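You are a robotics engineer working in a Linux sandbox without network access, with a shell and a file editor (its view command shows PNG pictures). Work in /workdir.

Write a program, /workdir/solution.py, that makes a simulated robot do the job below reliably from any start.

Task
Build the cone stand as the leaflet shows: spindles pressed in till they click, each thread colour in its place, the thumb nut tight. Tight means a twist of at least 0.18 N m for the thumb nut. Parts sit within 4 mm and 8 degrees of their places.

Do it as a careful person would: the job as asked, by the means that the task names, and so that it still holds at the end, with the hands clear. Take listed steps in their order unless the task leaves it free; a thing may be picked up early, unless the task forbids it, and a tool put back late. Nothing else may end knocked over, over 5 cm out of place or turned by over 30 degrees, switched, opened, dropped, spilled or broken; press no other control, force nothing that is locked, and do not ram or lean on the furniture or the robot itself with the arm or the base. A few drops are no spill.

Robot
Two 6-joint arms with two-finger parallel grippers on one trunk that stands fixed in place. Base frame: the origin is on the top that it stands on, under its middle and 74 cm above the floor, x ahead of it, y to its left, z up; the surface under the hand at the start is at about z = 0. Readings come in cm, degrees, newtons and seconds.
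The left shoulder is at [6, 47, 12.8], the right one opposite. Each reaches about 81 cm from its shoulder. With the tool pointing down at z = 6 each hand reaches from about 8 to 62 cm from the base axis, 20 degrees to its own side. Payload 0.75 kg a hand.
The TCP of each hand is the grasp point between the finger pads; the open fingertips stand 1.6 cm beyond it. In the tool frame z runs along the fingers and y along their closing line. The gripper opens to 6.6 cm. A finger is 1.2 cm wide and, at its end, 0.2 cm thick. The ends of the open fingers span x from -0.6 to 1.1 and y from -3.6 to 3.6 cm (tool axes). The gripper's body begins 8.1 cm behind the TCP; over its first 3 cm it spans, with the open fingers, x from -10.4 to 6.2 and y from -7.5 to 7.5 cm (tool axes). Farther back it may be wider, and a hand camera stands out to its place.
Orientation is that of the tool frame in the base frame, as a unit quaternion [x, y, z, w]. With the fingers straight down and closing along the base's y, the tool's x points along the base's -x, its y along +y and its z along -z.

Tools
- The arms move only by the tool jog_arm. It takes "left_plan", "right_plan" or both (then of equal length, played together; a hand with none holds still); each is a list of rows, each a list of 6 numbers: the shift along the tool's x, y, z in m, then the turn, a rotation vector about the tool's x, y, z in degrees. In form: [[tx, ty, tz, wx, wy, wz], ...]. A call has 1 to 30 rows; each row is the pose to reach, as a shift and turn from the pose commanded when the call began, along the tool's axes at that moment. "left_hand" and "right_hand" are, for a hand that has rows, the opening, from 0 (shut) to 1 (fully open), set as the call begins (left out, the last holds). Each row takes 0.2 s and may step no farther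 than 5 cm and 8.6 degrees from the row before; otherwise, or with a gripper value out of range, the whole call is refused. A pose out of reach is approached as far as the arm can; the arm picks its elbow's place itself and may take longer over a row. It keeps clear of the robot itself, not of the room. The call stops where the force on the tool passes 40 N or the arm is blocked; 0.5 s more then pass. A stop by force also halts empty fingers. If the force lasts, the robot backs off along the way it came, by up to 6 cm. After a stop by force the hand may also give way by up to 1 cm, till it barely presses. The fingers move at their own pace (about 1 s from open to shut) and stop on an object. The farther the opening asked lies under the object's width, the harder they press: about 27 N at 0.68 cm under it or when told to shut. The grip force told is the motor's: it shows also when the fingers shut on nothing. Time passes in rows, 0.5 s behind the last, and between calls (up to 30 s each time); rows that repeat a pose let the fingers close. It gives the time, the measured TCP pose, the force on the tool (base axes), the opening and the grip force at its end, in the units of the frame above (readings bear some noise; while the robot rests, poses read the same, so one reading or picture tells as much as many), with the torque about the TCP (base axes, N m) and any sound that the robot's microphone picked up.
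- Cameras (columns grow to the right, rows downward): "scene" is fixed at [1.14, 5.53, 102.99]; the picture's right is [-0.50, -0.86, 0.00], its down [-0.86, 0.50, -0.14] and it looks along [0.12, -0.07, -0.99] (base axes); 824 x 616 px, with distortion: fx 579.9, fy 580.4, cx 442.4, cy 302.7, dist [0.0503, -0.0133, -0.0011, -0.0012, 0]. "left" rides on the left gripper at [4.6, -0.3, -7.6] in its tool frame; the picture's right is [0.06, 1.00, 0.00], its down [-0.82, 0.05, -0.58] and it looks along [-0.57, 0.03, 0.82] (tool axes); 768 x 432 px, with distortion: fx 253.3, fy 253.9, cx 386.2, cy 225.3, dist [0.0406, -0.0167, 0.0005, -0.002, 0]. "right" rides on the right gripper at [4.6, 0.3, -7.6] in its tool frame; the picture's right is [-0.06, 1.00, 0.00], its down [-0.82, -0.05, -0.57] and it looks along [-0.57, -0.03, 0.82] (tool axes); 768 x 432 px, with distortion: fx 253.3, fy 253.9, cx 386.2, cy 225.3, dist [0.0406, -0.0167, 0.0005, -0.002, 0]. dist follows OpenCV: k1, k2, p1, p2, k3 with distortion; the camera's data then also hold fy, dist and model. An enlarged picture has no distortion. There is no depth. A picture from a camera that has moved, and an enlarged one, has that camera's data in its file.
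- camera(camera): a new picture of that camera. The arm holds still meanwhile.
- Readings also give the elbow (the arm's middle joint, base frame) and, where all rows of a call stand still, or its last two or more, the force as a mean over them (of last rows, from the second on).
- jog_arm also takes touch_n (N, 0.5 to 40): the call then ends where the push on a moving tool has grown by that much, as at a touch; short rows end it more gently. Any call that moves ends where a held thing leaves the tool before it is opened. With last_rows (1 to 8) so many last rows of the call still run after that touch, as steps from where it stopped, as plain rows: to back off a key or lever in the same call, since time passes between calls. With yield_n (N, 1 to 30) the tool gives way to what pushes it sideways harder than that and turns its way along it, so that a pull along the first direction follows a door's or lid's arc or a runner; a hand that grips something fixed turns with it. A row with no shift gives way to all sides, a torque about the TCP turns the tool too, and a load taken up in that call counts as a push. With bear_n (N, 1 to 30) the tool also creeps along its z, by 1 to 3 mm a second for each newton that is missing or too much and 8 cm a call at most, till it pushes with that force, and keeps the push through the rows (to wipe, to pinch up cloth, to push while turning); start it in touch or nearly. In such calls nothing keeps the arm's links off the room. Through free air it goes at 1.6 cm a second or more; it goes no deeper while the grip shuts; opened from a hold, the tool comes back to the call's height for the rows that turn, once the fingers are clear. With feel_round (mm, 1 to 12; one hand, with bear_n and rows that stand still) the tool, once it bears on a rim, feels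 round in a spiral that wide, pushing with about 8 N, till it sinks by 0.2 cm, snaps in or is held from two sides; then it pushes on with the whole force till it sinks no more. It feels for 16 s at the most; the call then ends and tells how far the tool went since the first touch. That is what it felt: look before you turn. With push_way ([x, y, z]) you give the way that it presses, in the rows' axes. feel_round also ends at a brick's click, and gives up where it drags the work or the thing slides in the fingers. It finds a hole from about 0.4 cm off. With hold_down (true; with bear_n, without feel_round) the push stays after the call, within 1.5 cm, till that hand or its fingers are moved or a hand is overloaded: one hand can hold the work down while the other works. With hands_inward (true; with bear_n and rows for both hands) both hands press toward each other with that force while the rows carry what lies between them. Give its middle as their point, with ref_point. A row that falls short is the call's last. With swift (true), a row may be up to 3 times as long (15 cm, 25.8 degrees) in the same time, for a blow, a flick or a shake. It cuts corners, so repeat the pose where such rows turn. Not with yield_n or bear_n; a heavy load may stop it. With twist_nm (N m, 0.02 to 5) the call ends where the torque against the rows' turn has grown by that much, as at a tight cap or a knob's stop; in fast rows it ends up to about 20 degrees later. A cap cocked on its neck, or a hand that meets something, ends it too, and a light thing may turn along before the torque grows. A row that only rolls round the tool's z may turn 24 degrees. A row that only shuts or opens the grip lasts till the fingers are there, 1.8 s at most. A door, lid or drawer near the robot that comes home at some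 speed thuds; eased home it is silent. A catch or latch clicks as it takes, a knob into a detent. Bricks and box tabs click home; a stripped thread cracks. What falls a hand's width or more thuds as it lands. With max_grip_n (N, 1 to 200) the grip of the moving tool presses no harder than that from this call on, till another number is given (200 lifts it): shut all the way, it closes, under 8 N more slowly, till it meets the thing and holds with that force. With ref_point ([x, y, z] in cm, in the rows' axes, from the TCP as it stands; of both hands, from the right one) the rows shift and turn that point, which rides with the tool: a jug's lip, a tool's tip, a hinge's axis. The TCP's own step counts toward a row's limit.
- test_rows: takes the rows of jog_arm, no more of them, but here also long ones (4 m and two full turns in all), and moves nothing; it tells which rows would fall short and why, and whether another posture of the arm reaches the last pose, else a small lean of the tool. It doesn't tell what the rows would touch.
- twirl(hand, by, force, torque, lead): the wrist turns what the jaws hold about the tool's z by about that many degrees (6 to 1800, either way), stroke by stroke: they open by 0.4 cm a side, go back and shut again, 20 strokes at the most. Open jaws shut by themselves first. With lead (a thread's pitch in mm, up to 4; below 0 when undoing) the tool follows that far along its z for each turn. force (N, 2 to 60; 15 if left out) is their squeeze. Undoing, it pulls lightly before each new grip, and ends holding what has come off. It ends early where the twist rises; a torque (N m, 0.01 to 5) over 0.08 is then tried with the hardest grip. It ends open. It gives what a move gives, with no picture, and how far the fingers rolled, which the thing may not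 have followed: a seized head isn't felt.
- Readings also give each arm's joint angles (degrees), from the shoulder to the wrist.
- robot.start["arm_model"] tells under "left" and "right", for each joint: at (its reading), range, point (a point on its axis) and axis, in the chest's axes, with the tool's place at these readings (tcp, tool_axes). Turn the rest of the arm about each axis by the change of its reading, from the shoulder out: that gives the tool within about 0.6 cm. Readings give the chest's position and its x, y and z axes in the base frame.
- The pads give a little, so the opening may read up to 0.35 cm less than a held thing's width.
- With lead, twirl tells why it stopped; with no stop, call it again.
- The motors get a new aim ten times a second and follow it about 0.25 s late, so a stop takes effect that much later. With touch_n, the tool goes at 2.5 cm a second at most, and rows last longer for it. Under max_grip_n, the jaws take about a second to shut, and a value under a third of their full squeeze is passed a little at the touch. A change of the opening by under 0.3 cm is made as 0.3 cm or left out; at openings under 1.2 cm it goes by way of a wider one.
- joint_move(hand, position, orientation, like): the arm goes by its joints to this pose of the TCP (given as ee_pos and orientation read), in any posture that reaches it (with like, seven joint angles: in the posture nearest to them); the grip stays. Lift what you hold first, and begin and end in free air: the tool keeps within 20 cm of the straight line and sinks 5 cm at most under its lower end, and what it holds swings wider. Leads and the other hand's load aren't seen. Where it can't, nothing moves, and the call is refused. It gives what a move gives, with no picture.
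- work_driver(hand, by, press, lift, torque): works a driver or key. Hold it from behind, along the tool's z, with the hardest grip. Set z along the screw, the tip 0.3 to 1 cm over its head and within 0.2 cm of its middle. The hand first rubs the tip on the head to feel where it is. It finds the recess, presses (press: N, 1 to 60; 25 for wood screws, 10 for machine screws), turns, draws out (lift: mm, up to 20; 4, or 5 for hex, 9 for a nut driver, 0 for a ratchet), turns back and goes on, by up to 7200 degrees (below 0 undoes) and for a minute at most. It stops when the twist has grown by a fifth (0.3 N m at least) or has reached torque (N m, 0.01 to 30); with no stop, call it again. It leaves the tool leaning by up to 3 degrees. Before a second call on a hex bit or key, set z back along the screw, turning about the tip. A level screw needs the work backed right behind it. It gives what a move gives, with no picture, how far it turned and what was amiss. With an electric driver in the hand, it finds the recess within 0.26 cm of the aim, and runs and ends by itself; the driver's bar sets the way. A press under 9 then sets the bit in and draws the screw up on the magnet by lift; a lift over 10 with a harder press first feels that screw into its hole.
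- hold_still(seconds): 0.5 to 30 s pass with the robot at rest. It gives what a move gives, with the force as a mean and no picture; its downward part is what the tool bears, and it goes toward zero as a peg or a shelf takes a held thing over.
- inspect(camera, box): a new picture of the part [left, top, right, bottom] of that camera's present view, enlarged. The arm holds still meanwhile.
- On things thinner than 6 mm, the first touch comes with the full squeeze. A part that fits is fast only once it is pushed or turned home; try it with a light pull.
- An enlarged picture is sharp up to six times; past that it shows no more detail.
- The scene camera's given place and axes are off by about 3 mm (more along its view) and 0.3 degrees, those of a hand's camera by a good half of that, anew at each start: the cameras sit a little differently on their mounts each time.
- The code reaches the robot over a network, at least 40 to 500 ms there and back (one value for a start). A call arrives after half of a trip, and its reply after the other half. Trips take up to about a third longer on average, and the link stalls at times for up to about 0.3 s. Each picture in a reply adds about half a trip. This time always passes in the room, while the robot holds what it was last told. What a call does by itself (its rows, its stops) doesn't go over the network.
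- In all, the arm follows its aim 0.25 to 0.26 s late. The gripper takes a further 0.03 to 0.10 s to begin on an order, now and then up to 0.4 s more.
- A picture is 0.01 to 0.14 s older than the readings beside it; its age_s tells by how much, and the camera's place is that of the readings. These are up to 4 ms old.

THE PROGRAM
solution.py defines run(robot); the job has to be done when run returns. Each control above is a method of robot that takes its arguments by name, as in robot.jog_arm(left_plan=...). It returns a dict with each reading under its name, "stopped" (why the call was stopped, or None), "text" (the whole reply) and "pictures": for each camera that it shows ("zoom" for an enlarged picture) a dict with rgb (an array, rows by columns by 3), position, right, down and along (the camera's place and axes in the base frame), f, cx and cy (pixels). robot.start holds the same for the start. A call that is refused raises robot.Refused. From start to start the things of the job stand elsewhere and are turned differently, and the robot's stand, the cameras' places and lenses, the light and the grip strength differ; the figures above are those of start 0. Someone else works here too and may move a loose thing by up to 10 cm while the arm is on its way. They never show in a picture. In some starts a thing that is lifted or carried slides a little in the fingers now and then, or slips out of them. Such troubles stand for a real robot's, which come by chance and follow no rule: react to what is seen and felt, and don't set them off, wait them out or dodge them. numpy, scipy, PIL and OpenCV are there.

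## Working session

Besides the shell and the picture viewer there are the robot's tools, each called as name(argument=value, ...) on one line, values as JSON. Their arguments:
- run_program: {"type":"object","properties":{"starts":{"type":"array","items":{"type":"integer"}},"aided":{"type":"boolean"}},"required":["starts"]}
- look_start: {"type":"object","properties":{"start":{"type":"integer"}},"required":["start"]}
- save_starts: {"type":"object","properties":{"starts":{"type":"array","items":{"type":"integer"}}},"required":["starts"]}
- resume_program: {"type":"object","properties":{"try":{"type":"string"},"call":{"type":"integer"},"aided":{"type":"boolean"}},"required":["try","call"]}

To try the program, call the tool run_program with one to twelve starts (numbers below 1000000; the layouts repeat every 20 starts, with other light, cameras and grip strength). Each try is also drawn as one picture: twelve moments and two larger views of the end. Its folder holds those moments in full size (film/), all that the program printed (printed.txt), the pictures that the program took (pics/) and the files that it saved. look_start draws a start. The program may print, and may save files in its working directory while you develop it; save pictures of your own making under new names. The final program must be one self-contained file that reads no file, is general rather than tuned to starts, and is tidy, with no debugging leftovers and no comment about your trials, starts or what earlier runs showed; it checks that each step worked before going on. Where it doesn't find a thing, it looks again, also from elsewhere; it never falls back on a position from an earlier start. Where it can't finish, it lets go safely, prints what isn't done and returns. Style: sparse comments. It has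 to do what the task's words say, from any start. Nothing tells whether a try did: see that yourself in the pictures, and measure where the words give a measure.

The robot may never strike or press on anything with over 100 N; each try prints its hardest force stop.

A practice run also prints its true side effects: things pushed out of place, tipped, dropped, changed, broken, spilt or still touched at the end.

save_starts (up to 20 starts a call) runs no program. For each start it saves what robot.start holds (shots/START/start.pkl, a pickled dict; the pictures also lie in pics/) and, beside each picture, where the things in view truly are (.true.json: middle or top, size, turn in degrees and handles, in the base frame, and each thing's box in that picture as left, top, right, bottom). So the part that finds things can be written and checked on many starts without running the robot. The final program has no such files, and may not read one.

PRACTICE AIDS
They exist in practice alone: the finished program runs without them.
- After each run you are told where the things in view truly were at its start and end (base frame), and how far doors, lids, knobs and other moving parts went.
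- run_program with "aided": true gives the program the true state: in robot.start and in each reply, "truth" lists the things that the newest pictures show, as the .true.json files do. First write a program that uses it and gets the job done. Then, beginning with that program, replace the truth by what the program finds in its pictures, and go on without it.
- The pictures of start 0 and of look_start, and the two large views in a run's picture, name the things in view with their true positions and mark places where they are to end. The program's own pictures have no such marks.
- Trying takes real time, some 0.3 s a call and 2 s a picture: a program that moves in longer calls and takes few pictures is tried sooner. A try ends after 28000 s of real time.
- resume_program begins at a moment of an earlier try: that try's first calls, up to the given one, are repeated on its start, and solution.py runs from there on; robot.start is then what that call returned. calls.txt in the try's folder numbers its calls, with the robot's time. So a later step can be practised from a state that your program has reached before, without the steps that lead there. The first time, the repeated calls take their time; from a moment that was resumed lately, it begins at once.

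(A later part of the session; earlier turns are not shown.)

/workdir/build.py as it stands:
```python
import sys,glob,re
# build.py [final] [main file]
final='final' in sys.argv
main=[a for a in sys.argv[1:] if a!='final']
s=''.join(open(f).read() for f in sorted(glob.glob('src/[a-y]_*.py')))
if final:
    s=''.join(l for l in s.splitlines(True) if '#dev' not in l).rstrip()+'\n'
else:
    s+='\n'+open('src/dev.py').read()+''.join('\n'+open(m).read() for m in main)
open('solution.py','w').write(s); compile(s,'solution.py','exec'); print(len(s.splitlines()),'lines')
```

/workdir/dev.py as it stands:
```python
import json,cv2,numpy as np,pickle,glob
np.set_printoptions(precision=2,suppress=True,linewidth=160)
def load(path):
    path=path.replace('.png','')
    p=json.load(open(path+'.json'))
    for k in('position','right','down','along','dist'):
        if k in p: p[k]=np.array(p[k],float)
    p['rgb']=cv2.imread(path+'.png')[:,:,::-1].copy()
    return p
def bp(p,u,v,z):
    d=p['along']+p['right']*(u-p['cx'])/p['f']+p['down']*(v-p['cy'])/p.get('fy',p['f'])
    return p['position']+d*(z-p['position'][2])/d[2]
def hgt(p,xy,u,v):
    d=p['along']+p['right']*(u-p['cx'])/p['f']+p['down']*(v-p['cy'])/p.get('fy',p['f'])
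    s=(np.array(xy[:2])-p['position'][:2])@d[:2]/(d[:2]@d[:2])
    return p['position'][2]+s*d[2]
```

```bash
cd /workdir; diff -rq src old/src_025; python3 build.py final; wc solution.py; sed -n 1,420p solution.py
```

```text
2121 lines
  2121  13292 101975 solution.py
"""Builds the cone thread stand. Lengths are in cm, angles in degrees, poses are 4x4 matrices."""
from contextlib import contextmanager, suppress
from functools import lru_cache
from itertools import product

import cv2
import numpy as np
from scipy.optimize import least_squares
from scipy.spatial import ConvexHull
from scipy.spatial.transform import Rotation

UP = np.array([0.0, 0.0, 1.0])
norm, inv = np.linalg.norm, np.linalg.inv


class Trouble(Exception):
    """A step did not work and may be tried again."""


class Unfit(Trouble):
    """A part has to be put down and taken anew."""


class Lost(Trouble):
    """A thing is not where it was."""

    def __init__(self, thing):
        super().__init__('the %s is not where it was' % thing.name)
        self.thing = thing


# ---------------------------------------------------------------- geometry

def unit(v):
    return np.asarray(v, float) / (norm(v, axis=-1, keepdims=True) + 1e-12)


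def turn(vector):
    return Rotation.from_rotvec(vector, degrees=True).as_matrix()


def angles(R):
    return Rotation.from_matrix(R[:3, :3]).as_rotvec(degrees=True)


def pose(place=(0, 0, 0), R=None):
    T = np.eye(4)
    T[:3, 3] = place
    if R is not None:
        T[:3, :3] = R[:3, :3]
    return T


def spin(angle, axis=2):
    c, s = np.cos(np.radians(angle)), np.sin(np.radians(angle))
    i, j = (axis + 1) % 3, (axis + 2) % 3
    T = np.eye(4)
    T[i, i], T[i, j], T[j, i], T[j, j] = c, -s, s, c
    return T


def put(T, points):
    return np.asarray(points, float) @ T[:3, :3].T + T[:3, 3]


def nudge(d):
    return pose(d[:3], turn(d[3:]))


def raised(T, height):
    return pose(height * UP) @ T


def about(centre, T):
    return pose(centre) @ T @ pose(-np.asarray(centre))


def between(A, B, share):
    return pose(A[:3, 3] + share * (B[:3, 3] - A[:3, 3]), turn(share * angles(B @ inv(A))) @ A[:3, :3])


def angle_of(a, b):
    return np.degrees(np.arccos(np.clip(unit(a) @ unit(b), -1, 1)))


def tipped(a, b):
    """The least turn that takes the direction a to b."""
    return pose(R=turn(unit(np.cross(a, b)) * angle_of(a, b)))


def heading_of(v):
    return np.degrees(np.arctan2(v[1], v[0]))


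def lean(heading, tilt):
    """Tool axes that point down and lean toward the heading, with the jaws closing level."""
    return spin(heading) @ spin(180 - tilt, 1)


def box(xs, ys, zs):
    return np.array(list(product(xs, ys, zs)), float)


def lathe(*profile, sides=16):
    a = np.arange(sides) * 2 * np.pi / sides
    return np.vstack([np.c_[r * np.cos(a), r * np.sin(a), np.full(sides, z)] for z, r in profile])


class Solid:
    """A union of convex pieces."""

    def __init__(self, pieces, spacing=0.6):
        hulls = [ConvexHull(piece) for piece in pieces]
        planes = [np.unique(hull.equations.round(4), axis=0) for hull in hulls]
        self.planes = np.array([np.resize(p, (max(map(len, planes)), 4)) for p in planes])
        self.corners = np.vstack(pieces)
        self.low, self.high = self.corners.min(0), self.corners.max(0)
        self.middle = (self.low + self.high) / 2
        points = [self.corners]
        for a, b, c in np.vstack([hull.points[hull.simplices] for hull in hulls]):
            n = int(max(norm(b - a), norm(c - a), norm(c - b)) / spacing) + 1
            i, j = np.triu_indices(n + 1)
            points.append(a + np.outer(i / n, b - a) + np.outer(1 - j / n, c - a))
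        points = np.vstack(points)
        self.cloud = points[np.unique((points / spacing).round(), axis=0, return_index=True)[1]]

    def heights(self, points):
        flat = self.planes.reshape(-1, 4)
        return (points @ flat[:, :3].T + flat[:, 3]).reshape(-1, *self.planes.shape[:2])

    def distance(self, T, points, margins=0.0):
        """The least distance of the points from the solid at T, up to 3 cm."""
        points = (points - T[:3, 3]) @ T[:3, :3]
        points = points[((points > self.low - 4) & (points < self.high + 4)).all(1)]
        return np.min(self.heights(points).max(2) - margins, initial=3.0)

    def hides(self, points, eye, grown=0.0):
        """Whether the solid lies between each point and the eye."""
        a, b = self.heights(points) - grown, self.heights(eye[None]) - grown
        crossing = a / np.where(a == b, 1e-9, a - b)
        enters = np.where(a > 0, np.where(b > 0, 2, crossing), 0).max(2)
        leaves = np.where((b > 0) & (a <= 0), crossing, 1).min(2)
        return ((enters < leaves) & (b > 0).any(2)).any(1)


# ---------------------------------------------------------------- shapes
# An edge sample is a point, its tangent, its outward direction and a sign: 1 if brighter inside, -1 if darker.

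def line(a, b, out, sign=0, step=0.5):
    a, b = np.array(a, float), np.array(b, float)
    n = max(2, int(norm(b - a) / step))
    return np.hstack([a + (b - a) * (np.arange(n)[:, None] + 0.5) / n, np.tile(np.r_[unit(b - a), out, sign], (n, 1))])


def ring(centre, radius, sign=0):
    n = int(14 + 10 * radius)
    out = lathe((0, 1), sides=n)
    return np.c_[centre + radius * out, np.cross(UP, out), out, np.full(n, sign)]


def outline(corners, z, sign=0, step=0.5):
    """The sides of a level polygon, given counter-clockwise."""
    corners = [np.r_[corner, z] for corner in corners]
    return np.vstack([line(a, b, unit(np.cross(b - a, UP)), sign, step)
                      for a, b in zip(corners, corners[1:] + corners[:1])])


def rectangle(x, y, half_x, half_y):
    return [(x + i * half_x, y + j * half_y) for i, j in ((1, -1), (1, 1), (-1, 1), (-1, -1))]


def posts(corners, low, high, step=0.4):
    return np.vstack([line((*c, low), (*c, high), unit(np.r_[c - np.mean(corners, 0), 0]), 0, step) for c in corners])


class Kind:
    """A part's shape. Its origin is the middle of its foot, and z points up as it is built in."""

    def __init__(self, pieces, edges, tone, flanks=(), spins=(0,), spacing=0.6):
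        self.solid = Solid(pieces, spacing)
        self.fixed, self.flanks, self.tone = np.vstack(edges), flanks, tone
        self.spins = [spin(a) for a in spins]
        self.round = len(spins) > 4
        self.flip = about(self.solid.middle, spin(180, 0))

    def edges(self, eye):
        """The edge samples that are seen from the eye, with the outlines of round flanks."""
        found = [self.fixed]
        for z0, r0, z1, r1, sign in self.flanks:
            cosine = (r0 - (r0 - r1) / (z1 - z0) * (eye[2] - z0)) / (norm(eye[:2]) + 1e-9)
            for side in (-1, 1) if abs(cosine) < 1 else ():
                out = spin(heading_of(eye) + side * np.degrees(np.arccos(cosine)))[:3, 0]
                found.append(line(r0 * out + z0 * UP, r1 * out + z1 * UP, out, sign, 0.35))
        found = np.vstack(found)
        return found[~self.solid.hides(found[:, :3], eye, -0.02)]


MAT = 0.6
PLATE, SOCKET_TOP, SPINDLE_FOOT = 2.0, 5.4, 0.8
HOLES = [(-1.7, 7.8), (-1.7, 0.0), (-1.7, -7.8)]
BLOCK_HOLES = [(0, y, 0.5) for y in (-4.8, 0, 4.8)]
SOCKET = (4.7, 0.0)
SHAFT, TENON, STUD = 20.35, 21.55, 23.1
ANY = range(0, 360, 15)

BASE = Kind([box((-6.5, 6.5), (-12, 12), (0, PLATE)), box((3.33, 6.07), (-1.37, 1.37), (PLATE, SOCKET_TOP))],
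            [outline(rectangle(0, 0, 6.5, 12), PLATE, 1, 0.6), outline(rectangle(0, 0, 6.5, 12), 0, 0, 1.2),
             outline(rectangle(*SOCKET, 1.37, 1.37), SOCKET_TOP, 0, 0.35),
             outline(rectangle(*SOCKET, 0.75, 0.75), SOCKET_TOP - 0.2, -1, 0.3),
             posts(rectangle(*SOCKET, 1.37, 1.37), PLATE, SOCKET_TOP)]
            + [ring((*hole, PLATE), 0.55, -1) for hole in HOLES], 'white', spacing=0.9)
SPINDLE = Kind([lathe((0, 0.4), (0.1, 0.5), (8.4, 0.5), (8.5, 0.4))],
               [ring((0, 0, 8.5), 0.4), ring((0, 0, 8.4), 0.5), ring((0, 0, 0.1), 0.5)],
               'steel', [(0.1, 0.5, 8.4, 0.5, 0)], ANY, 0.4)
PAD = Kind([lathe((0, 2.8), (1, 2.8), sides=24)],
           [ring((0, 0, 1), 2.8), ring((0, 0, 0), 2.8), ring((0, 0, 1), 0.6, -1)], 'white', (), ANY)
HOLDER = Kind([lathe((0, 1.9), (0.3, 1.9), (4.5, 1.2))],
              [ring((0, 0, 0), 1.9, -1), ring((0, 0, 4.5), 1.2), ring((0, 0, 4.5), 0.58)],
              'black', [(0.3, 1.9, 4.5, 1.2, -1)], ANY)
CONES = [Kind([lathe((0, 2.68), (0.7, 2.68), (7.9, 2.1), (8.5, 1.75)), lathe((8.5, 1.25), (9.6, 1.13))],
              [ring((0, 0, 0), 2.68), ring((0, 0, 9.6), 1.13, 1), ring((0, 0, 9.6), 0.9, -1)],
              tone, [(0.7, 2.68, 7.9, 2.1, 0)], ANY) for tone in ('red', 'yellow', 'blue')]
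MAST = Kind([box((-0.7, 0.7), (-0.7, 0.7), (0, SHAFT)), box((-0.5, 0.5), (-0.5, 0.5), (SHAFT, TENON)),
             lathe((TENON, 0.28), (STUD, 0.28))],
            [posts(rectangle(0, 0, 0.7, 0.7), 0, SHAFT, 0.7), outline(rectangle(0, 0, 0.7, 0.7), 0, 0, 0.25),
             outline(rectangle(0, 0, 0.7, 0.7), SHAFT, 0, 0.25), posts(rectangle(0, 0, 0.5, 0.5), SHAFT, TENON, 0.3),
             outline(rectangle(0, 0, 0.5, 0.5), TENON, 0, 0.3), ring((0, 0, STUD), 0.22, 1)],
            'steel', [(TENON, 0.28, STUD, 0.28, 0)], (0, 90, 180, 270), 0.5)
BAR_RIM = [(1.3, -1.3), (1.3, 1.3), (-1.3, 1.3), (-1.3, 0.65), (-5.5, 0.65), (-5.5, 9), (-7.3, 9),
           (-7.3, -9), (-5.5, -9), (-5.5, -0.65), (-1.3, -0.65), (-1.3, -1.3)]
BAR = Kind([put(spin(a), box((0.54, 1.3), (-1.3, 1.3), (0, 1.2))) for a in (0, 90, 180, 270)]
           + [box((-5.5, -1.3), (-0.65, 0.65), (0, 1.2)), box((-7.3, -5.5), (-9, 9), (0, 1.2))],
           [outline(BAR_RIM, 1.2), outline(BAR_RIM, 0, 0, 0.8), outline(rectangle(0, 0, 0.54, 0.54), 1.2, 0, 0.25)], 'teal')
NUT = Kind([lathe((0, 0.85), (0.48, 0.85)), lathe((0.48, 1.23), (0.58, 1.29), (1.4, 1.29), (1.5, 1.2))],
           [ring((0, 0, 0), 0.85, -1), ring((0, 0, 0.48), 1.23), ring((0, 0, 1.5), 1.2), ring((0, 0, 1.5), 0.41)],
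           'black', [(0.58, 1.29, 1.4, 1.29, -1)], ANY)
BLOCK = Kind([box((-2.75, 2.75), (-7.3, 7.3), (0, 2.4))],
             [outline(rectangle(0, 0, 2.75, 7.3), 2.4), outline(rectangle(0, 0, 2.75, 7.3), 0)], 'wood', spacing=0.9)
TOPS = {BASE: MAT + PLATE, BLOCK: MAT + 2.4}
BOARD = Kind([box((-16.5, 16.5), (-32, 32), (0, MAT))], [outline(rectangle(0, 0, 16.5, 32), MAT, 0, 1.5)], 'grey', spacing=9)
SLOPE = spin(-60, 1)
LEAFLET = Kind([put(SLOPE, box((0, 30), (-21, 21), (-0.4, 0)))],
               [line(put(SLOPE, a), put(SLOPE, b), SLOPE[:3, :3] @ out, 1, 1.0) for a, b, out in (
                   ((0, -21, 0), (0, 21, 0), (-1, 0, 0)), ((0, 21, 0), (30, 21, 0), (0, 1, 0)),
                   ((0, -21, 0), (30, -21, 0), (0, -1, 0)), ((30, -21, 0), (30, 21, 0), (1, 0, 0)))], 'white', spacing=1.2)

TRUNK = Solid([lathe((0, 4.6), (8, 4.6)), lathe((8, 3.2), (13, 3.2)), put(pose(9 * UP) @ spin(-19, 1), lathe((0, 2.5), (52, 2.5)))], 1.2)
ARM_FOOT = Solid([lathe((0, 9), (8, 9)), lathe((8, 7.5), (18, 7.5))], 1.5)
UPPER_LIMB = Solid([np.vstack([box((-3, 3), (-3, 3), (0,)), box((-8, -2), (-4, 4), (26, 32))]), box((-7, 3), (-4.5, 4.5), (27, 34))], 30)
LOWER_LIMB = Solid([np.vstack([lathe((0, 5), sides=6), lathe((10, 3), (32, 3.3), sides=6)])], 30)
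RESTS = Solid([box((11.7, 15.3), (y - 0.5, y + 0.5), (MAT, 1.3)) for y in (-6.5, 6.5)])
CLUTTER = Solid([box((-12, 20), (-60, -40), (0, 8))], 1.5)  # the table past the mat's right end is not free
FINGER = np.array([(x, y, z) for z, xs, ys in ((1.6, (-0.1, 1.1), (0, 0.25)), (-1, (-1.1, 1.55), (0.15, 1.4)),
                                               (-5.3, (-2.9, 2.9), (0.6, 2.4)), (-7.7, (-2.9, 2.9), (0.6, 2.4)))
                   for x, y in product(xs, ys)])
HAND_MARGINS = np.array([0, 0, 0.25, 0.4, 0.6, 0.6])
MARGIN = 0.3


@lru_cache(None)
def hand_solid(gap):
    fingers = [(FINGER + (0, gap / 2, 0)) * (1, side, 1) for side in (-1, 1)]
    return Solid(fingers + [box((-3, 3), (-7.5, 7.5), (-11, -7.7)), box((3, 6.3), (-1.6, 1.6), (-12, -7.7)),
                            box((-11.5, -3), (-2.3, 2.3), (-14, -9.4)), box((-3.5, 3.5), (-3.5, 3.5), (-23, -11))], 1.5)


def finger_edges(gap):
    y = gap / 2
    return np.vstack([edge for s in (-1, 1) for edge in (
        line((1.01, s * (y + 0.18), 1.19), (1.51, s * (y + 1.38), -1.41), (1, s, 0), -1, 0.18),
        line((0.81, s * (y - 0.03), 1.69), (-0.09, s * (y - 0.03), 1.69), (0, -s, 0), -1, 0.11),
        line((-0.29, s * (y + 0.03), 1.19), (-2.31, s * (y + 0.58), -4.41), (0, -s, 0), -1, 0.25))])


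class Thing:
    def __init__(self, name, kind, T, carrier=None):
        self.name, self.kind, self.T, self.carrier = name, kind, T, carrier
        self.margin = MARGIN  # the room that the hand needs on its way in

    @property
    def middle(self):
        return put(self.T, self.kind.solid.middle)

    @property
    def corners(self):
        return put(self.T, self.kind.solid.corners)

    def beyond(self, points):
        """How far the points lie outside the rim, along x and along y."""
        return abs(put(inv(self.T), points)[..., :2]) - self.kind.solid.high[:2]


# ---------------------------------------------------------------- pictures

class View:
    def __init__(self, picture):
        self.image = cv2.GaussianBlur(picture['rgb'].astype(np.float32), (0, 0), 0.7)
        self.size = np.array(self.image.shape[1::-1])
        axes = np.column_stack([picture['right'], picture['down'], picture['along']])
        self.T = pose(picture['position'], Rotation.from_matrix(axes).as_matrix())
        self.f = np.array([picture['f'], picture.get('fy', picture['f'])])
        self.centre = np.array([picture['cx'], picture['cy']])
        self.distortion = np.array(picture.get('dist', np.zeros(5)), float)
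        self.hand = self.mount = None

    @property
    def hand_screen(self):
        """The hand that carries the camera, if any."""
        return [(self.hand, self.T @ inv(self.mount), 0.25)] if self.hand else []

    def pixels(self, points):
        """Where points of the camera's frame show."""
        depth = np.maximum(points[..., 2], 1e-3)
        x, y = points[..., 0] / depth, points[..., 1] / depth
        k1, k2, p1, p2 = self.distortion[:4]
        r2 = np.minimum(x * x + y * y, 3.6)
        gain = 1 + r2 * (k1 + k2 * r2)
        return np.stack([x * gain + 2 * p1 * x * y + p2 * (r2 + 2 * x * x),
                         y * gain + 2 * p2 * x * y + p1 * (r2 + 2 * y * y)], -1) * self.f + self.centre

    def project(self, points):
        return self.pixels(put(inv(self.T), points))

    def shows(self, uv):
        return ((uv > 2) & (uv < self.size - 3)).all(-1)

    def sample(self, uv, image=None):
        uv = uv.astype(np.float32)
        return cv2.remap(self.image if image is None else image, uv[..., 0], uv[..., 1], cv2.INTER_LINEAR,
                         borderMode=cv2.BORDER_REPLICATE)

    @lru_cache(8)
    def tone(self, name):
        """A map in which a part of that colour stands out from its surroundings by about 1."""
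        r, g, b = np.moveaxis(np.log(self.image + 8), 2, 0)
        return {'red': lambda: np.clip(r - np.maximum(g, b), 0.2, 0.6) / 0.25,
                'yellow': lambda: np.clip(np.minimum(r, g) - b - np.maximum(r - g - 0.2, 0), 0.1, 1) / 0.25,
                'blue': lambda: np.maximum(b - np.maximum(r, g), -0.1) / 0.2,
                'teal': lambda: np.maximum(np.minimum(g, b) - r, -0.1) / 0.18,
                'wood': lambda: (r - b) / 0.25,
                'grey': lambda: (b - r) / 0.25,
                'bluish': lambda: (b - r) / 0.06,
                'white': lambda: np.minimum(np.minimum(r, g), b) / 0.2,
                'black': lambda: -np.maximum(np.maximum(r, g), b) / 0.7,
                'steel': lambda: g / 0.2}[name]()

    def trace(self, M, edges):
        """Pixels and outward normals of the edges of a body at M in the camera's frame."""
        points = put(M, edges[:, :3])
        uv = self.pixels(points)
        along, out = (self.pixels(points + 0.01 * edges[:, i:i + 3] @ M[:3, :3].T) - uv for i in (3, 6))
        normal = unit(along)[:, ::-1] * (1, -1)
        return uv, normal * np.where((out * normal).sum(1) < 0, -1, 1)[:, None]

    def seek(self, uv, normal, signs, reach):
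        """How far along each normal the likeliest edge lies, and how strong it is."""
        steps = np.arange(-reach - 1.5, reach + 1.51, 0.5)
        spots = uv[:, None] + normal[:, None] * steps[:, None]
        across = normal[:, None, ::-1] * (1, -1)
        colours = sum(self.sample(spots + k * across) for k in (-2, -1, 0, 1, 2)) / 5
        change = colours[:, :-4] - colours[:, 4:]
        strength = norm(change, axis=2) / np.sqrt(colours[:, 2:-2].mean(2) + 20) / 1.6
        strength *= (change.sum(2) * signs[:, None] >= 0) & self.shows(spots[:, 2:-2])
        a, b, c = strength[:, :-2], strength[:, 1:-1], strength[:, 2:]
        peaks = b * ((b >= a) & (b > c))
        steps = steps[3:-3]
        best = ((np.minimum(peaks, 3) ** 0.7 + 0.01 * peaks) * np.exp(-0.5 * (steps / reach) ** 2)).argmax(1)
        at = np.arange(len(uv)), best
        return steps[best] + 0.25 * (a - c)[at] / np.minimum((a - 2 * b + c)[at], -1e-6), peaks[at]


def in_sight(view, points, screens):
    """Which points show in the view past the screens, each a solid with its pose."""
    seen = view.shows(view.project(points))
    for solid, T, grown in screens + view.hand_screen:
        if seen.any():
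            seen[seen] = ~solid.hides(put(inv(T), points[seen]), put(inv(T), view.T[:3, 3]), grown)
    return seen


def edges_in(view, kind, T, screens):
    edges = kind.edges(put(inv(T), view.T[:3, 3]))
    points = put(T, edges[:, :3])
    return edges[in_sight(view, points, screens) & (norm(points - view.T[:3, 3], axis=1) > 3.5)]


def align(links, spreads, reaches, start=0):
    """Finds the small pose changes, within their spreads, that lay model edges on the edges in the pictures.

    A link is a view, edge samples and a function from the changes to the body's pose in that camera's frame.
    Gives the changes and, for each link, which of its samples were matched.
    """
    size = 6 * len(spreads)
    firmness = 1 / np.r_[np.ravel(spreads), np.full(len(links), 0.4)] ** 2
    state = np.r_[np.zeros(size) + np.ravel(start), np.zeros(len(links))]
    owner = np.concatenate([np.full(len(edges), k) for k, (_, edges, _) in enumerate(links)])

    def changes(x):
        return [nudge(d) for d in x[:size].reshape(-1, 6)]

    for reach in reaches:
        now, tried = changes(state), [changes(state + step) for step in 0.01 * np.eye(size, len(state))]
        rows = []
        for k, (view, edges, place) in enumerate(links):
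            if len(edges):
                uv, normal = view.trace(place(now), edges)
                span = max(1.5, round(reach * view.f[0] / np.median(put(place(now), edges[:, :3])[:, 2])))
                slopes = np.zeros((len(edges), len(state)))
                for i, other in enumerate(tried):
                    slopes[:, i] = ((view.pixels(put(place(other), edges[:, :3])) - uv) * normal).sum(1) / 0.01
                slopes[:, size + k] = edges[:, 9]
                offset, strength = view.seek(uv + normal * edges[:, 9:] * state[size + k], normal, edges[:, 9], span)
                rows.append(np.c_[slopes, offset, strength, np.full(len(edges), span)])
        if not rows:
            return changes(state), [np.zeros(0, bool)] * len(links)
        rows = np.vstack(rows)
        slopes, (offset, strength, span) = rows[:, :-3], rows[:, -3:].T
        step = np.zeros(len(state))
        for share in (1, 0.5, 0.3, 0.2):
            scale = np.maximum(share * span, 0.7)
```

```bash
cd /workdir; sed -n 420,980p solution.py
```

```text
            scale = np.maximum(share * span, 0.7)
            weight = np.clip((strength - 0.25) / 0.8, 0, 1) / (1 + ((offset - slopes @ step) / scale) ** 2) ** 2
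            step = np.linalg.solve(slopes.T @ (slopes * weight[:, None]) + np.diag(firmness),
                                   slopes.T @ (weight * offset) - firmness * state)
        state += step
    matched = (abs(offset - slopes @ step) < np.maximum(0.6 * span, 1)) & (strength > 0.45)
    return changes(state), [matched[owner == k] for k in range(len(links))]


def share_of(matched):
    return sum(map(np.sum, matched)) / max(sum(map(len, matched)), 14)


def rim_pairs(view, kind, T, width):
    """Pairs of points just inside and just outside the outline of a part at T."""
    eye = put(inv(T), view.T[:3, 3])
    edges = kind.edges(eye)
    rays = unit(edges[:, :3] - eye)
    out = width * unit(np.cross(rays, edges[:, 3:6]))
    first, second = (kind.solid.hides(edges[:, :3] + side * out + 30 * rays, eye) for side in (-1, 1))
    out, points = (out * np.where(first, 1, -1)[:, None])[first != second], edges[first != second, :3]
    inner = points - out + {BASE: PLATE, PAD: 1}.get(kind, 0) * UP * (points[:, 2:] < 0.1)  # white sides may be in shade
    every = slice(None, None, len(points) // 45 + 1)
    return put(T, inner[every]), put(T, (points + out)[every])


def outline_scores(view, kind, T, shifts, width, screens=None):
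    """How well the outline of a part at T shows by its colour, for each shift."""
    tone = view.tone('bluish' if kind is PAD and T[2, 3] > PLATE else kind.tone)
    pairs = rim_pairs(view, kind, T, width)
    if len(pairs[0]) < 6:
        return np.zeros(len(shifts))
    inner, outer = (view.project(points + shifts[:, None]) for points in pairs)
    contrast = view.sample(inner, tone) - view.sample(outer, tone)
    if kind.tone == 'steel':
        contrast = abs(contrast) * np.clip(2.7 - view.sample(inner, view.tone('teal')), 0, 1)
    contrast = np.tanh(1.3 * np.maximum(contrast, -0.3))
    clear = view.shows(inner) & view.shows(outer) & (not screens or in_sight(view, pairs[0], screens))
    return np.where(clear, contrast, 0.3).mean(1)


def scan(view, kind, poses, radius, step=0.35):
    """Places within a radius of the poses where the outline of a part shows by its colour: (score, pose), best first."""
    found = []
    for T in poses:
        cells = max(1, int(min(radius, 0.06 * norm(T[:3, 3] - view.T[:3, 3])) / step))
        grid = step * box(range(-cells, cells + 1), range(-cells, cells + 1), (0,))
        pitch = (2 * cells + 1) * step
        tiles = range(-round(radius / pitch - 0.01), round(radius / pitch - 0.01) + 1)
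        peaks = []
        for shift in pitch * box(tiles, tiles, (0,)):
            tile = pose(shift) @ T
            if view.shows(view.project(put(tile, kind.solid.corners))).any():
                score = outline_scores(view, kind, tile, grid, max(step, 0.3))
                top = cv2.dilate(score.reshape(2 * cells + 1, -1), np.ones((5, 5))).ravel()
                peaks += [(score[k], shift + grid[k]) for k in np.flatnonzero((score >= top) & (score > 0.42))]
        kept = []
        for score, shift in sorted(peaks, key=lambda pair: -pair[0])[:150]:
            if all(norm(shift - other) > 2 for other in kept):
                kept.append(shift)
                found.append((score, pose(shift) @ T))
    return sorted(found, key=lambda pair: -pair[0])


# ---------------------------------------------------------------- arms

UPPER_ARM, ELBOW_BEND, FOREARM, WRIST = 30.6, 11.23, 30.0, 19.97
LOWEST = np.array([-76, -100, 20, -165, 14, -170])  # the waist stops short of the robot's own body
HIGHEST = np.array([76, 66, 172, 165, 121, 170])
FRICTION = np.array([0.27, 0.55, 0.45, 0.06, 0.08, 0.2])
UNFELT = np.array([0.04, 0.05, 0.06, 0.03, 0.03, 0.2])
GIVE = np.array([0, 0.19, 0.28, 0, 0, 0])  # degrees for each N m
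WIDEST = 6.6
LEEWAY = 6.3  # how far the upper arm may lean out toward the wall on the right


def wrist_point(u):
    """The wrist's distance from the waist's axis and its height over the shoulder."""
    a, b = np.radians([u[1] + ELBOW_BEND, u[1] + u[2]])
    return UPPER_ARM * np.sin(a) + FOREARM * np.sin(b), UPPER_ARM * np.cos(a) + FOREARM * np.cos(b)


def fold(out, up):
    """Shoulder and elbow angles that put the wrist there."""
    bend = np.arccos(np.clip((out ** 2 + up ** 2 - UPPER_ARM ** 2 - FOREARM ** 2) / (2 * UPPER_ARM * FOREARM), -1, 1))
    rise = np.arctan2(out, up) - np.arctan2(FOREARM * np.sin(bend), UPPER_ARM + FOREARM * np.cos(bend))
    return np.degrees(rise) - ELBOW_BEND, np.degrees(bend) + ELBOW_BEND


class Arm:
    """Keeps the joint readings u, and a model of where the tool truly is for them."""

    def __init__(self, robot, name):
        self.robot, self.name = robot, name
        self.side = 1 if name == 'left' else -1
        self.shoulder = np.add(robot.start['chest position'], (6, 47 * self.side, 0))
        self.offsets, self.shift, self.fix = np.zeros(6), np.zeros(3), np.eye(4)
        self.slack = np.zeros(6)
        self.held = self.grasp = self.width = self.pushed = None
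        self.clicked = False
        self.leeway = LEEWAY if name == 'right' else 40
        self.failures = []  # postures at which something went wrong
        self.read(robot.start)
        self.lens = View(robot.start['pictures'][name])
        self.told_mount = inv(self.forward(self.u)) @ self.lens.T
        self.mount = self.told_mount.copy()
        self.home = np.array([-12 * self.side, -25, 105, 0, 85, 0.0])

    def forward(self, u):
        out, up = wrist_point(u)
        R = spin(u[0]) @ spin(u[1] + u[2], 1) @ spin(u[3]) @ spin(u[4], 1) @ spin(u[5])
        return pose(self.shoulder + put(spin(u[0]), (out, 0, up)) + WRIST * R[:3, 2], R)

    def inverse(self, T):
        wrist = T[:3, 3] - WRIST * T[:3, 2] - self.shoulder
        waist, (shoulder, elbow) = heading_of(wrist), fold(norm(wrist[:2]), wrist[2])
        M = spin(-shoulder - elbow, 1) @ spin(-waist) @ T
        return np.array([waist, shoulder, elbow, heading_of(M[:2, 2]), angle_of(M[:3, 2], UP),
                         heading_of((-M[2, 0], M[2, 1]))])

    def tool_at(self, u):
        return pose(self.shift) @ self.forward(u + self.offsets) @ self.fix

    def joints_for(self, T):
        return self.inverse(pose(-self.shift) @ T @ inv(self.fix)) - self.offsets

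    @property
    def tool(self):
        return self.tool_at(self.u)

    def elbow_room(self, u):
        return self.leeway + UPPER_ARM * np.sin(np.radians(u[:2] + self.offsets[:2])).prod()

    def reaches(self, u):
        return (u > LOWEST).all() and (u < HIGHEST).all() and u[2] + self.offsets[2] > ELBOW_BEND + 5 and self.elbow_room(u) > 0

    def strain(self, T):
        """How awkward the posture for T is; infinite out of reach."""
        u = self.joints_for(T)
        if not self.reaches(u):
            return np.inf
        spare = np.r_[np.minimum(u - LOWEST, HIGHEST - u), 2 * self.elbow_room(u)]
        cramps = np.r_[(62 - u[2]) / 14, (35 - u[4]) / 20, 1.4 - spare / (3, 4, 8, 8, 5, 8, 3)]
        failed = sum(abs(u - other).max() < 12 for other in self.failures)
        return (np.maximum(cramps, 0) ** 2).sum() + (u[3] / 90) ** 2 + (u[5] / 120) ** 2 + 3 * failed

    def bones(self, u):
        """Points along the middle of the upper arm and the forearm."""
        a = np.radians(u[1] + ELBOW_BEND)
        elbow = UPPER_ARM * np.array([np.sin(a), 0, np.cos(a)])
        out, up = wrist_point(u)
        return self.shoulder + put(spin(u[0]), np.r_[np.linspace(elbow / 2, elbow, 4), np.linspace(elbow, (out, 0, up), 9)])

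    def read(self, reply):
        self.reply = reply
        self.u = self.inverse(pose(reply[self.name + '_ee_pos'],
                                   Rotation.from_quat(reply[self.name + '_orientation']).as_matrix()))
        self.gap = reply[self.name + '_finger_gap']
        self.force, self.squeeze = np.array(reply[self.name + '_contact_force']), reply[self.name + '_grasp_force']
        self.clicked |= any(sound in reply.get('text', '') for sound in ('snap', 'click'))
        self.follow()

    def follow(self):
        if self.held:
            self.held.T = self.tool @ inv(self.grasp)

    def aim(self, u, slack):
        """The command that brings the soft joints to rest at u, given the way each last turned."""
        return self.forward(u + np.array([0, -0.02 * wrist_point(u)[0], -0.58, 0, -0.12, 0]) + FRICTION * slack)

    def rows(self, path):
        """Rows for as much of the path as one call takes, and the way each joint has last turned at its postures."""
        rest, slack = self.u if self.pushed is None else self.pushed, self.slack
        back = inv(self.aim(rest, slack))
        poses, slacks = [np.eye(4)], []
        for u in path:
            turning = abs(u - rest) > UNFELT
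            rest, slack = np.where(turning, u, rest), np.where(turning, np.sign(u - rest), slack)
            A, B = poses[-1], back @ self.aim(rest, slack)
            count = int(max(norm((B - A)[:3, 3]) / 4.9, norm(angles(inv(A) @ B)) / 8.5)) + 1
            if len(poses) + count > 31:
                break
            poses += [between(A, B, (k + 1) / count) for k in range(count)]
            slacks.append(slack)
        return [(T[:3, 3] / 100).tolist() + angles(T).tolist() for T in poses[1:]], slacks

    def play(self, path, gap=None, touching=False, **options):
        """Runs through the joint readings of the path; says why if it was stopped.

        A touching tool may end short of the path's end, and the next move sets out from that end.
        """
        if gap is not None:
            options[self.name + '_hand'] = float(np.clip(gap / WIDEST, 0, 1))
        while len(path):
            rows, slacks = self.rows(path)
            part, path = np.split(np.array(path), [len(slacks)])
            try:
                self.read(self.robot.jog_arm(**{self.name + '_plan': rows}, **options))
            except self.robot.Refused as error:
                raise Trouble('a move was refused: %s' % error)
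            stopped = self.reply['stopped']
            self.slack = slacks[norm(part - self.u, axis=1).argmin() if stopped else -1]
            self.pushed = part[-1] if touching and not stopped else None
            if self.held and (self.gap < 0.6 or 'left the tool' in str(stopped)):
                raise self.dropped()
            if 'upper arm' in str(stopped) and self.elbow_room(self.u) < 4:
                self.leeway -= self.elbow_room(self.u) + 1.5
            if stopped:
                return stopped

    def dropped(self):
        thing, self.held = self.held, None
        thing.T = raised(thing.T, MAT - thing.corners[:, 2].min())
        return Lost(thing)

    def paced(self, at, pace):
        """Rows along the joint path at(0..1), about pace cm apart, that ease in and out."""
        shares = np.linspace(0, 1, 41)
        poses = [self.forward(at(s)) for s in shares]
        steps = [max(norm(A[:3, 3] - B[:3, 3]), 0.5 * norm(angles(inv(A) @ B))) + 1e-6 for A, B in zip(poses, poses[1:])]
        count = int(sum(steps) / pace * 1.2) + 2
        eased = np.cumsum(np.minimum(np.minimum(np.arange(count) + 1, (count - np.arange(count)) ** 1.5 / 2), 2.5))
        eased = np.interp(eased / eased[-1] * sum(steps), np.r_[0, np.cumsum(steps)], shares)
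        return [at(s) for s in eased]

    def straight(self, T, pace=1.5):
        start = self.tool
        return self.paced(lambda share: self.joints_for(between(start, T, share)), pace)

    def slide(self, T, pace=1.5, **options):
        path = self.straight(T, pace)
        if not all((u > LOWEST - 5).all() and (u < HIGHEST + 4).all() for u in path):
            raise Trouble('a straight move is out of reach')
        return self.play(path, **options)

    def rates(self, point):
        """How a point of the tool shifts and how the tool turns for a degree of each joint."""
        T = self.tool
        moved = [self.tool_at(self.u + step) for step in 0.1 * np.eye(6)]
        return np.array([np.r_[put(M, point) - put(T, point), angles(M @ inv(T))] for M in moved]).T / 0.1

    def steered(self, T, point):
        """Readings that put a point of the tool where it is at T, if possible without the sticky waist and elbow."""
        miss = np.r_[put(T, point) - put(self.tool, point), angles(T @ inv(self.tool))]
        rates, weights = self.rates(point) * (0, 1, 0, 1, 1, 1), np.repeat((200, 1), 3)
        step = np.linalg.lstsq(rates * weights[:, None], miss * weights, rcond=None)[0]
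        return self.u + step if norm((miss - rates @ step)[3:]) < 2 else self.joints_for(T)

    def trim(self, T, point, within=0.1, tries=2):
        """Brings a point of the tool onto its place at T, in height only roughly."""
        for _ in range(tries):
            miss = put(T, point) - put(self.tool, point)
            if norm(miss[:2]) < within and abs(miss[2]) < 0.2:
                break
            self.play([self.steered(raised(T, -miss[2] * (abs(miss[2]) < 0.2)), point)] * 2)

    def creep(self, T, point):
        """A short step toward T that adds to the push of the steps before it."""
        start = self.u if self.pushed is None else self.pushed
        self.play([start + self.steered(T, point) - self.u] * 2, touching=True)

    def relax(self):
        if self.pushed is not None:
            self.play(np.linspace(self.pushed, self.u, 3)[1:])

    def bear(self, T, point, newtons):
        """Presses straight down with a point of the tool, which keeps its place at T but for the height."""
        u = self.joints_for(raised(T, put(self.tool, point)[2] - put(T, point)[2]))
        u = u - GIVE * newtons * np.degrees(self.rates(point)[2]) / 100
        self.play(np.linspace(self.u if self.pushed is None else self.pushed, u, 4)[1:], touching=True)

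    def jaws(self, gap, **options):
        touching = self.pushed is not None
        self.play([self.pushed if touching else self.u] * 3, gap, touching, **options)

    def trust(self, view):
        """Corrects the model by the true pose of the camera in its latest view."""
        self.fix = self.fix @ inv(self.tool) @ view.T @ inv(self.mount)
        self.follow()

    def screens(self):
        upper = pose(self.shoulder) @ spin(self.u[0]) @ spin(self.u[1] + ELBOW_BEND, 1)
        lower = upper @ pose(UPPER_ARM * UP) @ spin(self.u[2] - ELBOW_BEND, 1)
        return [(hand_solid(round(self.gap, 1)), self.tool, 0.25), (UPPER_LIMB, upper, 0), (LOWER_LIMB, lower, 0)]

    def cloud(self):
        sleeve = lathe((-3, 3), (0, 4.5), (3, 3), sides=6)
        return np.vstack([put(self.tool, hand_solid(round(self.gap)).cloud), (self.bones(self.u)[:, None] + sleeve).reshape(-1, 3)])

    @property
    def load(self):
        return self.held and (self.held.kind.solid, self.grasp)

    def look(self, points=None):
        """A picture by the hand's camera, enlarged round the points if there are any."""
        self.lens.T = self.tool @ self.mount
        frame = None if points is None else zoom_box(self.lens, points)
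        if frame:
            reply = self.robot.inspect(camera=self.name, box=frame)
        else:
            reply = self.robot.camera(camera=self.name)
        view = View(reply['pictures']['zoom' if frame else self.name])
        self.u = self.inverse(view.T @ inv(self.told_mount))
        self.follow()
        view.T, view.mount, view.hand = self.tool @ self.mount, self.mount, hand_solid(round(self.gap, 1))
        return view


def zoom_box(view, points):
    uv = np.clip(view.project(points), 0, view.size)
    half = np.maximum((uv.max(0) - uv.min(0)) / 2, view.size / 9)
    half = view.size * (half / view.size).max()
    if half[0] < 0.42 * view.size[0]:
        centre = np.clip((uv.max(0) + uv.min(0)) / 2, half, view.size - half)
        return [int(v) for v in np.r_[centre - half, centre + half]]


# ---------------------------------------------------------------- the room and ways through it

SWEEP = np.array([1, 1, 1, 0.5, 0.5, 0.4])


def explore(start, goal, advance):
    """Grows a tree of free moves from each end, toward random postures, till they meet. Gives waypoints or None."""
    random, trees = np.random.default_rng(), ([[start]], [[goal]])
    low, high = np.maximum(np.minimum(start, goal) - 35, LOWEST), np.minimum(np.maximum(start, goal) + 35, HIGHEST)
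    for count in range(500):
        target, tips = random.uniform(low, high), [None, None]
        for side in (count % 2, 1 - count % 2):
            near = min(trees[side], key=lambda branch: norm((branch[-1] - target) * SWEEP))
            target = advance(near[-1], target)
            tips[side] = near + [target]
            trees[side].append(tips[side])
        if np.allclose(tips[0][-1], tips[1][-1]):
            way, short = tips[0] + tips[1][-2::-1], [start]
            while len(way) > 1:
                way = way[next((k for k in range(len(way) - 1, 1, -1) if np.allclose(advance(way[0], way[k]), way[k])), 1):]
                short.append(way[0])
            return short


class Room:
    """The arms and everything they must keep clear of."""

    def __init__(self, robot):
        self.robot = robot
        self.arms = [Arm(robot, 'left'), Arm(robot, 'right')]
        self.things, self.mat = [], None
        self.misses = []  # kinds and places at which a close look found nothing
        self.scene_shift, self.first_scene, self.changes = np.zeros(3), None, None
        self.furniture = [(TRUNK, np.eye(4))] + [(ARM_FOOT, pose(arm.shoulder * (1, 1, 0))) for arm in self.arms]

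    def other(self, arm):
        return self.arms[arm is self.arms[0]]

    def all(self, kind):
        return [thing for thing in self.things if thing.kind is kind]

    @property
    def base(self):
        return self.all(BASE)[0]

    def riders(self, carrier):
        return [each for thing in self.things if thing.carrier is carrier for each in [thing] + self.riders(thing)]

    def loose(self, kind):
        return [thing for thing in self.all(kind) if thing not in self.riders(self.base)]

    def move(self, thing, T):
        change = T @ inv(thing.T)
        for each in [thing] + self.riders(thing):
            each.T = change @ each.T

    def floors(self, point):
        """The heights of what a part over the point may rest on: the mat, the bare table, the base or the block."""
        off_mat = self.mat.beyond(point).max()
        off_tops = {TOPS[thing.kind]: thing.beyond(point).max() for thing in self.things if thing.kind in TOPS}
        holds = {MAT: off_mat < 1 and min(off_tops.values()) > -1, 0: off_mat > 0.5}
        return [height for height in holds if holds[height]] + [height for height in off_tops if off_tops[height] < 0.5]

    def scene(self):
        reply = self.robot.camera(camera='scene')
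        view = View(reply['pictures']['scene'])
        view.T = pose(self.scene_shift) @ view.T
        covered = np.zeros(view.image.shape, np.float32)
        for solid, T, _ in self.arms[0].screens() + self.arms[1].screens():
            cv2.fillConvexPoly(covered, cv2.convexHull(view.project(put(T, solid.corners)).astype(np.int32)), (1, 1, 1))
        shades = np.where(covered, np.nan, np.log(view.image + 10))
        self.first_scene = shades if self.first_scene is None else np.where(np.isnan(self.first_scene), shades, self.first_scene)
        change = shades - self.first_scene
        self.changes = view, np.nan_to_num(np.minimum(abs(change - np.nanmedian(change, (0, 1))).max(2) / 0.15, 1), nan=0.6)
        return view

    def novelty(self, points):
        """How much the scene camera's picture of the points has changed since the start, from 0 to 1."""
        view, changes = self.changes
        uv = view.project(points)
        return np.where(view.shows(uv), view.sample(uv[None], changes)[0], 0.6).mean()

    def screens(self, but=()):
        return ([(thing.kind.solid, thing.T, 0.1) for thing in self.things if thing not in but]
                + [screen for arm in self.arms if arm not in but for screen in arm.screens()] + [(TRUNK, np.eye(4), 0.3)])

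    def solids(self, but=()):
        solids = self.furniture + [(thing.kind.solid, thing.T) for thing in self.things if thing not in but]
        if self.mat:
            invaded = CLUTTER.distance(self.mat.T, np.array([thing.middle for thing in self.things])) < 3
            solids += [(RESTS, self.mat.T)] + [(CLUTTER, self.mat.T)] * (not invaded)
        return solids

    def taken(self, point, but=()):
        return any(solid.distance(T, point[None]) < 0.3 * (solid is not BAR.solid)
                   for solid, T in self.solids(but) if solid not in (RESTS, CLUTTER))

    def cloud(self, arm=None, but=()):
        """Surface points of all things, and of the arm that is not this one."""
        points = [put(T, solid.cloud) for solid, T in self.solids(but)]
        return np.vstack(points + [self.other(arm).cloud()] if arm else points)

    def clearance(self, arm, u, gap, cloud, load=None, floor=MAT):
        """The room left round the arm at u, and round its load: a solid with the tool's pose in its frame."""
        T, hand = arm.tool_at(u), hand_solid(round(gap, 1))
        heights = put(T, hand.corners)[:, 2] - floor
        high = cloud[cloud[:, 2] > 9]
        room = [hand.distance(T, cloud, HAND_MARGINS), heights[2 * len(FINGER):].min() - 1,
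                heights.min() + 0.6, arm.elbow_room(u) + 2.2, norm(high[:, None] - arm.bones(u)[-6:], axis=2).min() - 4.5]
        if load:
            solid, at = load[0], T @ inv(load[1])
            room += [solid.distance(at, cloud), put(at, solid.corners)[:, 2].min() - floor]
        return min(room)

    def route(self, arm, goal):
        """Joint waypoints to the goal: up, over and down as low as leaves room, else any way round."""
        cloud, start = self.cloud(arm, [arm.held]), arm.u
        ends = [(arm.forward(u)[:3, 3], self.clearance(arm, u, arm.gap, cloud, arm.load)) for u in (start, goal)]

        def lifted(u, height, farthest):
            out = min(wrist_point(u)[0], farthest, np.sqrt(max(59.5 ** 2 - height ** 2, 0)))
            while arm.elbow_room(np.r_[u[0], fold(out, height)]) < 0.5:
                out += 1
            shift = put(spin(u[0]), (out - wrist_point(u)[0], 0, height - wrist_point(u)[1]))
            return np.clip(arm.inverse(pose(shift) @ arm.forward(u)), LOWEST, HIGHEST)

        def advance(a, b, room):
            """The last posture on the way from a to b that leaves the room, or near the ends nearly as much as they do."""
            for u in np.linspace(a, b, int(abs((b - a) * SWEEP).max() / 1.6) + 2)[1:]:
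                wanted = min(room, *(spare - 0.3 + 0.05 * room * norm(arm.forward(u)[:3, 3] - end) for end, spare in ends))
                if self.clearance(arm, u, arm.gap, cloud, arm.load) < wanted or wrist_point(u)[1] > 52:
                    break
                a = u
            return a

        ways = [[start, goal]]
        for farthest, rise in [(60, rise) for rise in (0, 3, 7, 12, 18)] + [(38, rise) for rise in (3, 10, 20)]:
            height = min(max(wrist_point(u)[1] for u in (start, goal)) + rise, 48)
            ways.append([start] + [lifted(u, height, out) for u, out in (
                (start, 60), (start, farthest), (goal, farthest), (goal, 60))] + [goal])
        for room, way in product((2.4, 1.6), ways):
            if all(np.allclose(advance(a, b, room), b) for a, b in zip(way, way[1:])):
                return way
        return explore(start, goal, lambda a, b: advance(a, b, 1.6))

    def travel(self, arm, goal, gap=None, alone=False):
        """Moves through free air to a tool pose or to joint readings. An idle arm in the way is parked first."""
        if np.shape(goal) == (4, 4):
            if norm(goal[:3, 3] - arm.tool[:3, 3]) > 8:
                arm.fix = np.eye(4)
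            goal = arm.joints_for(goal)
        other = self.other(arm)
        alone = alone or other.held or other.pushed is not None
        if not alone and self.clearance(arm, goal, WIDEST, other.cloud(), arm.load, -9) < 2:
            self.park(other, True)
        way = self.route(arm, goal)
        if way is None and not alone and self.park(other, True):
            way = self.route(arm, goal)
        if way is None:
            raise Trouble('no free way for the %s arm' % arm.name)
        way = np.array(way)
        along = np.r_[0, np.cumsum(norm(np.diff(way, axis=0), axis=1) + 1e-6)]
        path = arm.paced(lambda s: np.array([np.interp(s * along[-1], along, joint) for joint in way.T]), 3.0)
        stopped = arm.play(path, gap)
        if stopped or norm(arm.forward(arm.u)[:3, 3] - arm.forward(goal)[:3, 3]) > 2:
            raise Trouble('the %s arm did not get there: %s' % (arm.name, stopped))

    def park(self, arm, alone=False):
        if abs(arm.u - arm.home).max() > 5:
            self.travel(arm, arm.home, alone=alone)
            return True


# ---------------------------------------------------------------- calibration

def fit_fingers(arm, view):
    """Places the camera on the hand by where the fingers show."""
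    changes, (matched,) = align([(view, finger_edges(arm.gap), lambda D: inv(arm.told_mount) @ D[0])],
                                [(0.2, 0.2, 0.25, 0.1, 0.1, 0.1)], (0.5, 0.35, 0.2, 0.1, 0.08))
    if matched.mean() > 0.6:
        arm.mount = pose(-changes[0][:3, 3]) @ arm.told_mount


def sighting(arm, target, heading, tilt, distance, off_axis=16):
    """The tool pose from which the camera sees the target just over the fingertips."""
    R = lean(heading, tilt)
    return pose(target - put(R, arm.mount[:3, 3] + distance * spin(-off_axis, 1)[:3, 2]), R)


def find_camera(room, arm, view, base, slack):
    """The camera's true pose from a picture of the base, when it may be turned by up to slack degrees."""
    tone = cv2.GaussianBlur(view.tone('white'), (0, 0), 1.5)
    rim = BASE.fixed[(BASE.fixed[:, 9] == 1)]
    inner, outer = (put(inv(view.T) @ base.T, rim[:, :3] + side * 0.4 * rim[:, 6:9]) for side in (-1, 1))
    sweep = np.arange(-slack, slack + 0.1, 0.7)
    turns = turn(box(sweep, sweep, np.linspace(-slack, slack, 7) * 0.7))
    fingers = np.zeros(tone.shape, np.float32)
    for finger in np.split(hand_solid(round(arm.gap, 1)).corners[:2 * len(FINGER)], 2):
        corners = put(inv(arm.mount), finger[finger[:, 2] > -6])
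        cv2.fillConvexPoly(fingers, cv2.convexHull(view.pixels(corners).astype(np.int32)), 1)
    inner, outer = (view.pixels(np.einsum('kij,nj->kni', turns, points)) for points in (inner, outer))
    clear = view.shows(outer) & (view.sample(inner, fingers) + view.sample(outer, fingers) == 0)
    scores = np.where(clear, np.tanh(view.sample(inner, tone) - view.sample(outer, tone)), 0.4).mean(1)
    start, best = view.T, (view.T, np.zeros(1, bool))
    for _ in range(4):
        R = turns[scores.argmax()]
        scores[norm(turns - R, axis=(1, 2)) < 0.08] = -1
        view.T = start @ pose(R=R.T)
        for spread, reaches in ((1.5, (1.0, 0.7, 0.5, 0.3)), (0.7, (0.3, 0.2, 0.15))):
            M = inv(view.T) @ base.T
            edges = edges_in(view, BASE, base.T, room.screens([base, arm]))
            changes, (matched,) = align([(view, edges, lambda D: inv(D[0]) @ M)], [spread * np.repeat((1, 3), 3)], reaches)
            view.T = view.T @ changes[0]
        if share_of([matched]) > share_of([best[1]]):
            best = view.T, matched
        if share_of([best[1]]) > 0.7:
            break
    view.T = best[0]
    return best


def calibrate(room, arm):
    """Learns the joints' offsets from pictures of the base, and gives these."""
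    base = room.base
    target = put(base.T, (0, 0, PLATE))
    outward = heading_of(target - arm.shoulder)
    seen, views = [], []

    def misfit(x):
        errors = [x[:6] / 2.5, x[6:] / (0.9, 0.9, 0.3)]
        for u, T, distance in seen:
            error = inv(T) @ pose(x[6:]) @ arm.forward(u + x[:6]) @ arm.mount
            errors += [error[:3, 3] / 0.3, angles(error) / 0.5, (put(error, (0, 0, distance)) - (0, 0, distance)) / 0.15]
        return np.concatenate(errors)

    for swing, tilt, distance, off_axis in ((0, 15, 30, 22), (55, 10, 25, 18), (0, 42, 27, 16), (-50, 25, 27, 18),
                                            (15, 8, 38, 40), (25, 25, 30, 18), (-25, 15, 32, 25)):
        T = sighting(arm, target, outward + swing * arm.side, tilt, distance, off_axis)
        u = arm.joints_for(T)
        if len(seen) == 5 or not arm.reaches(u) or room.clearance(arm, u, WIDEST, room.cloud(arm)) < 2.5:
            continue
        room.travel(arm, T, WIDEST)
        view = arm.look()
        if not seen:
```

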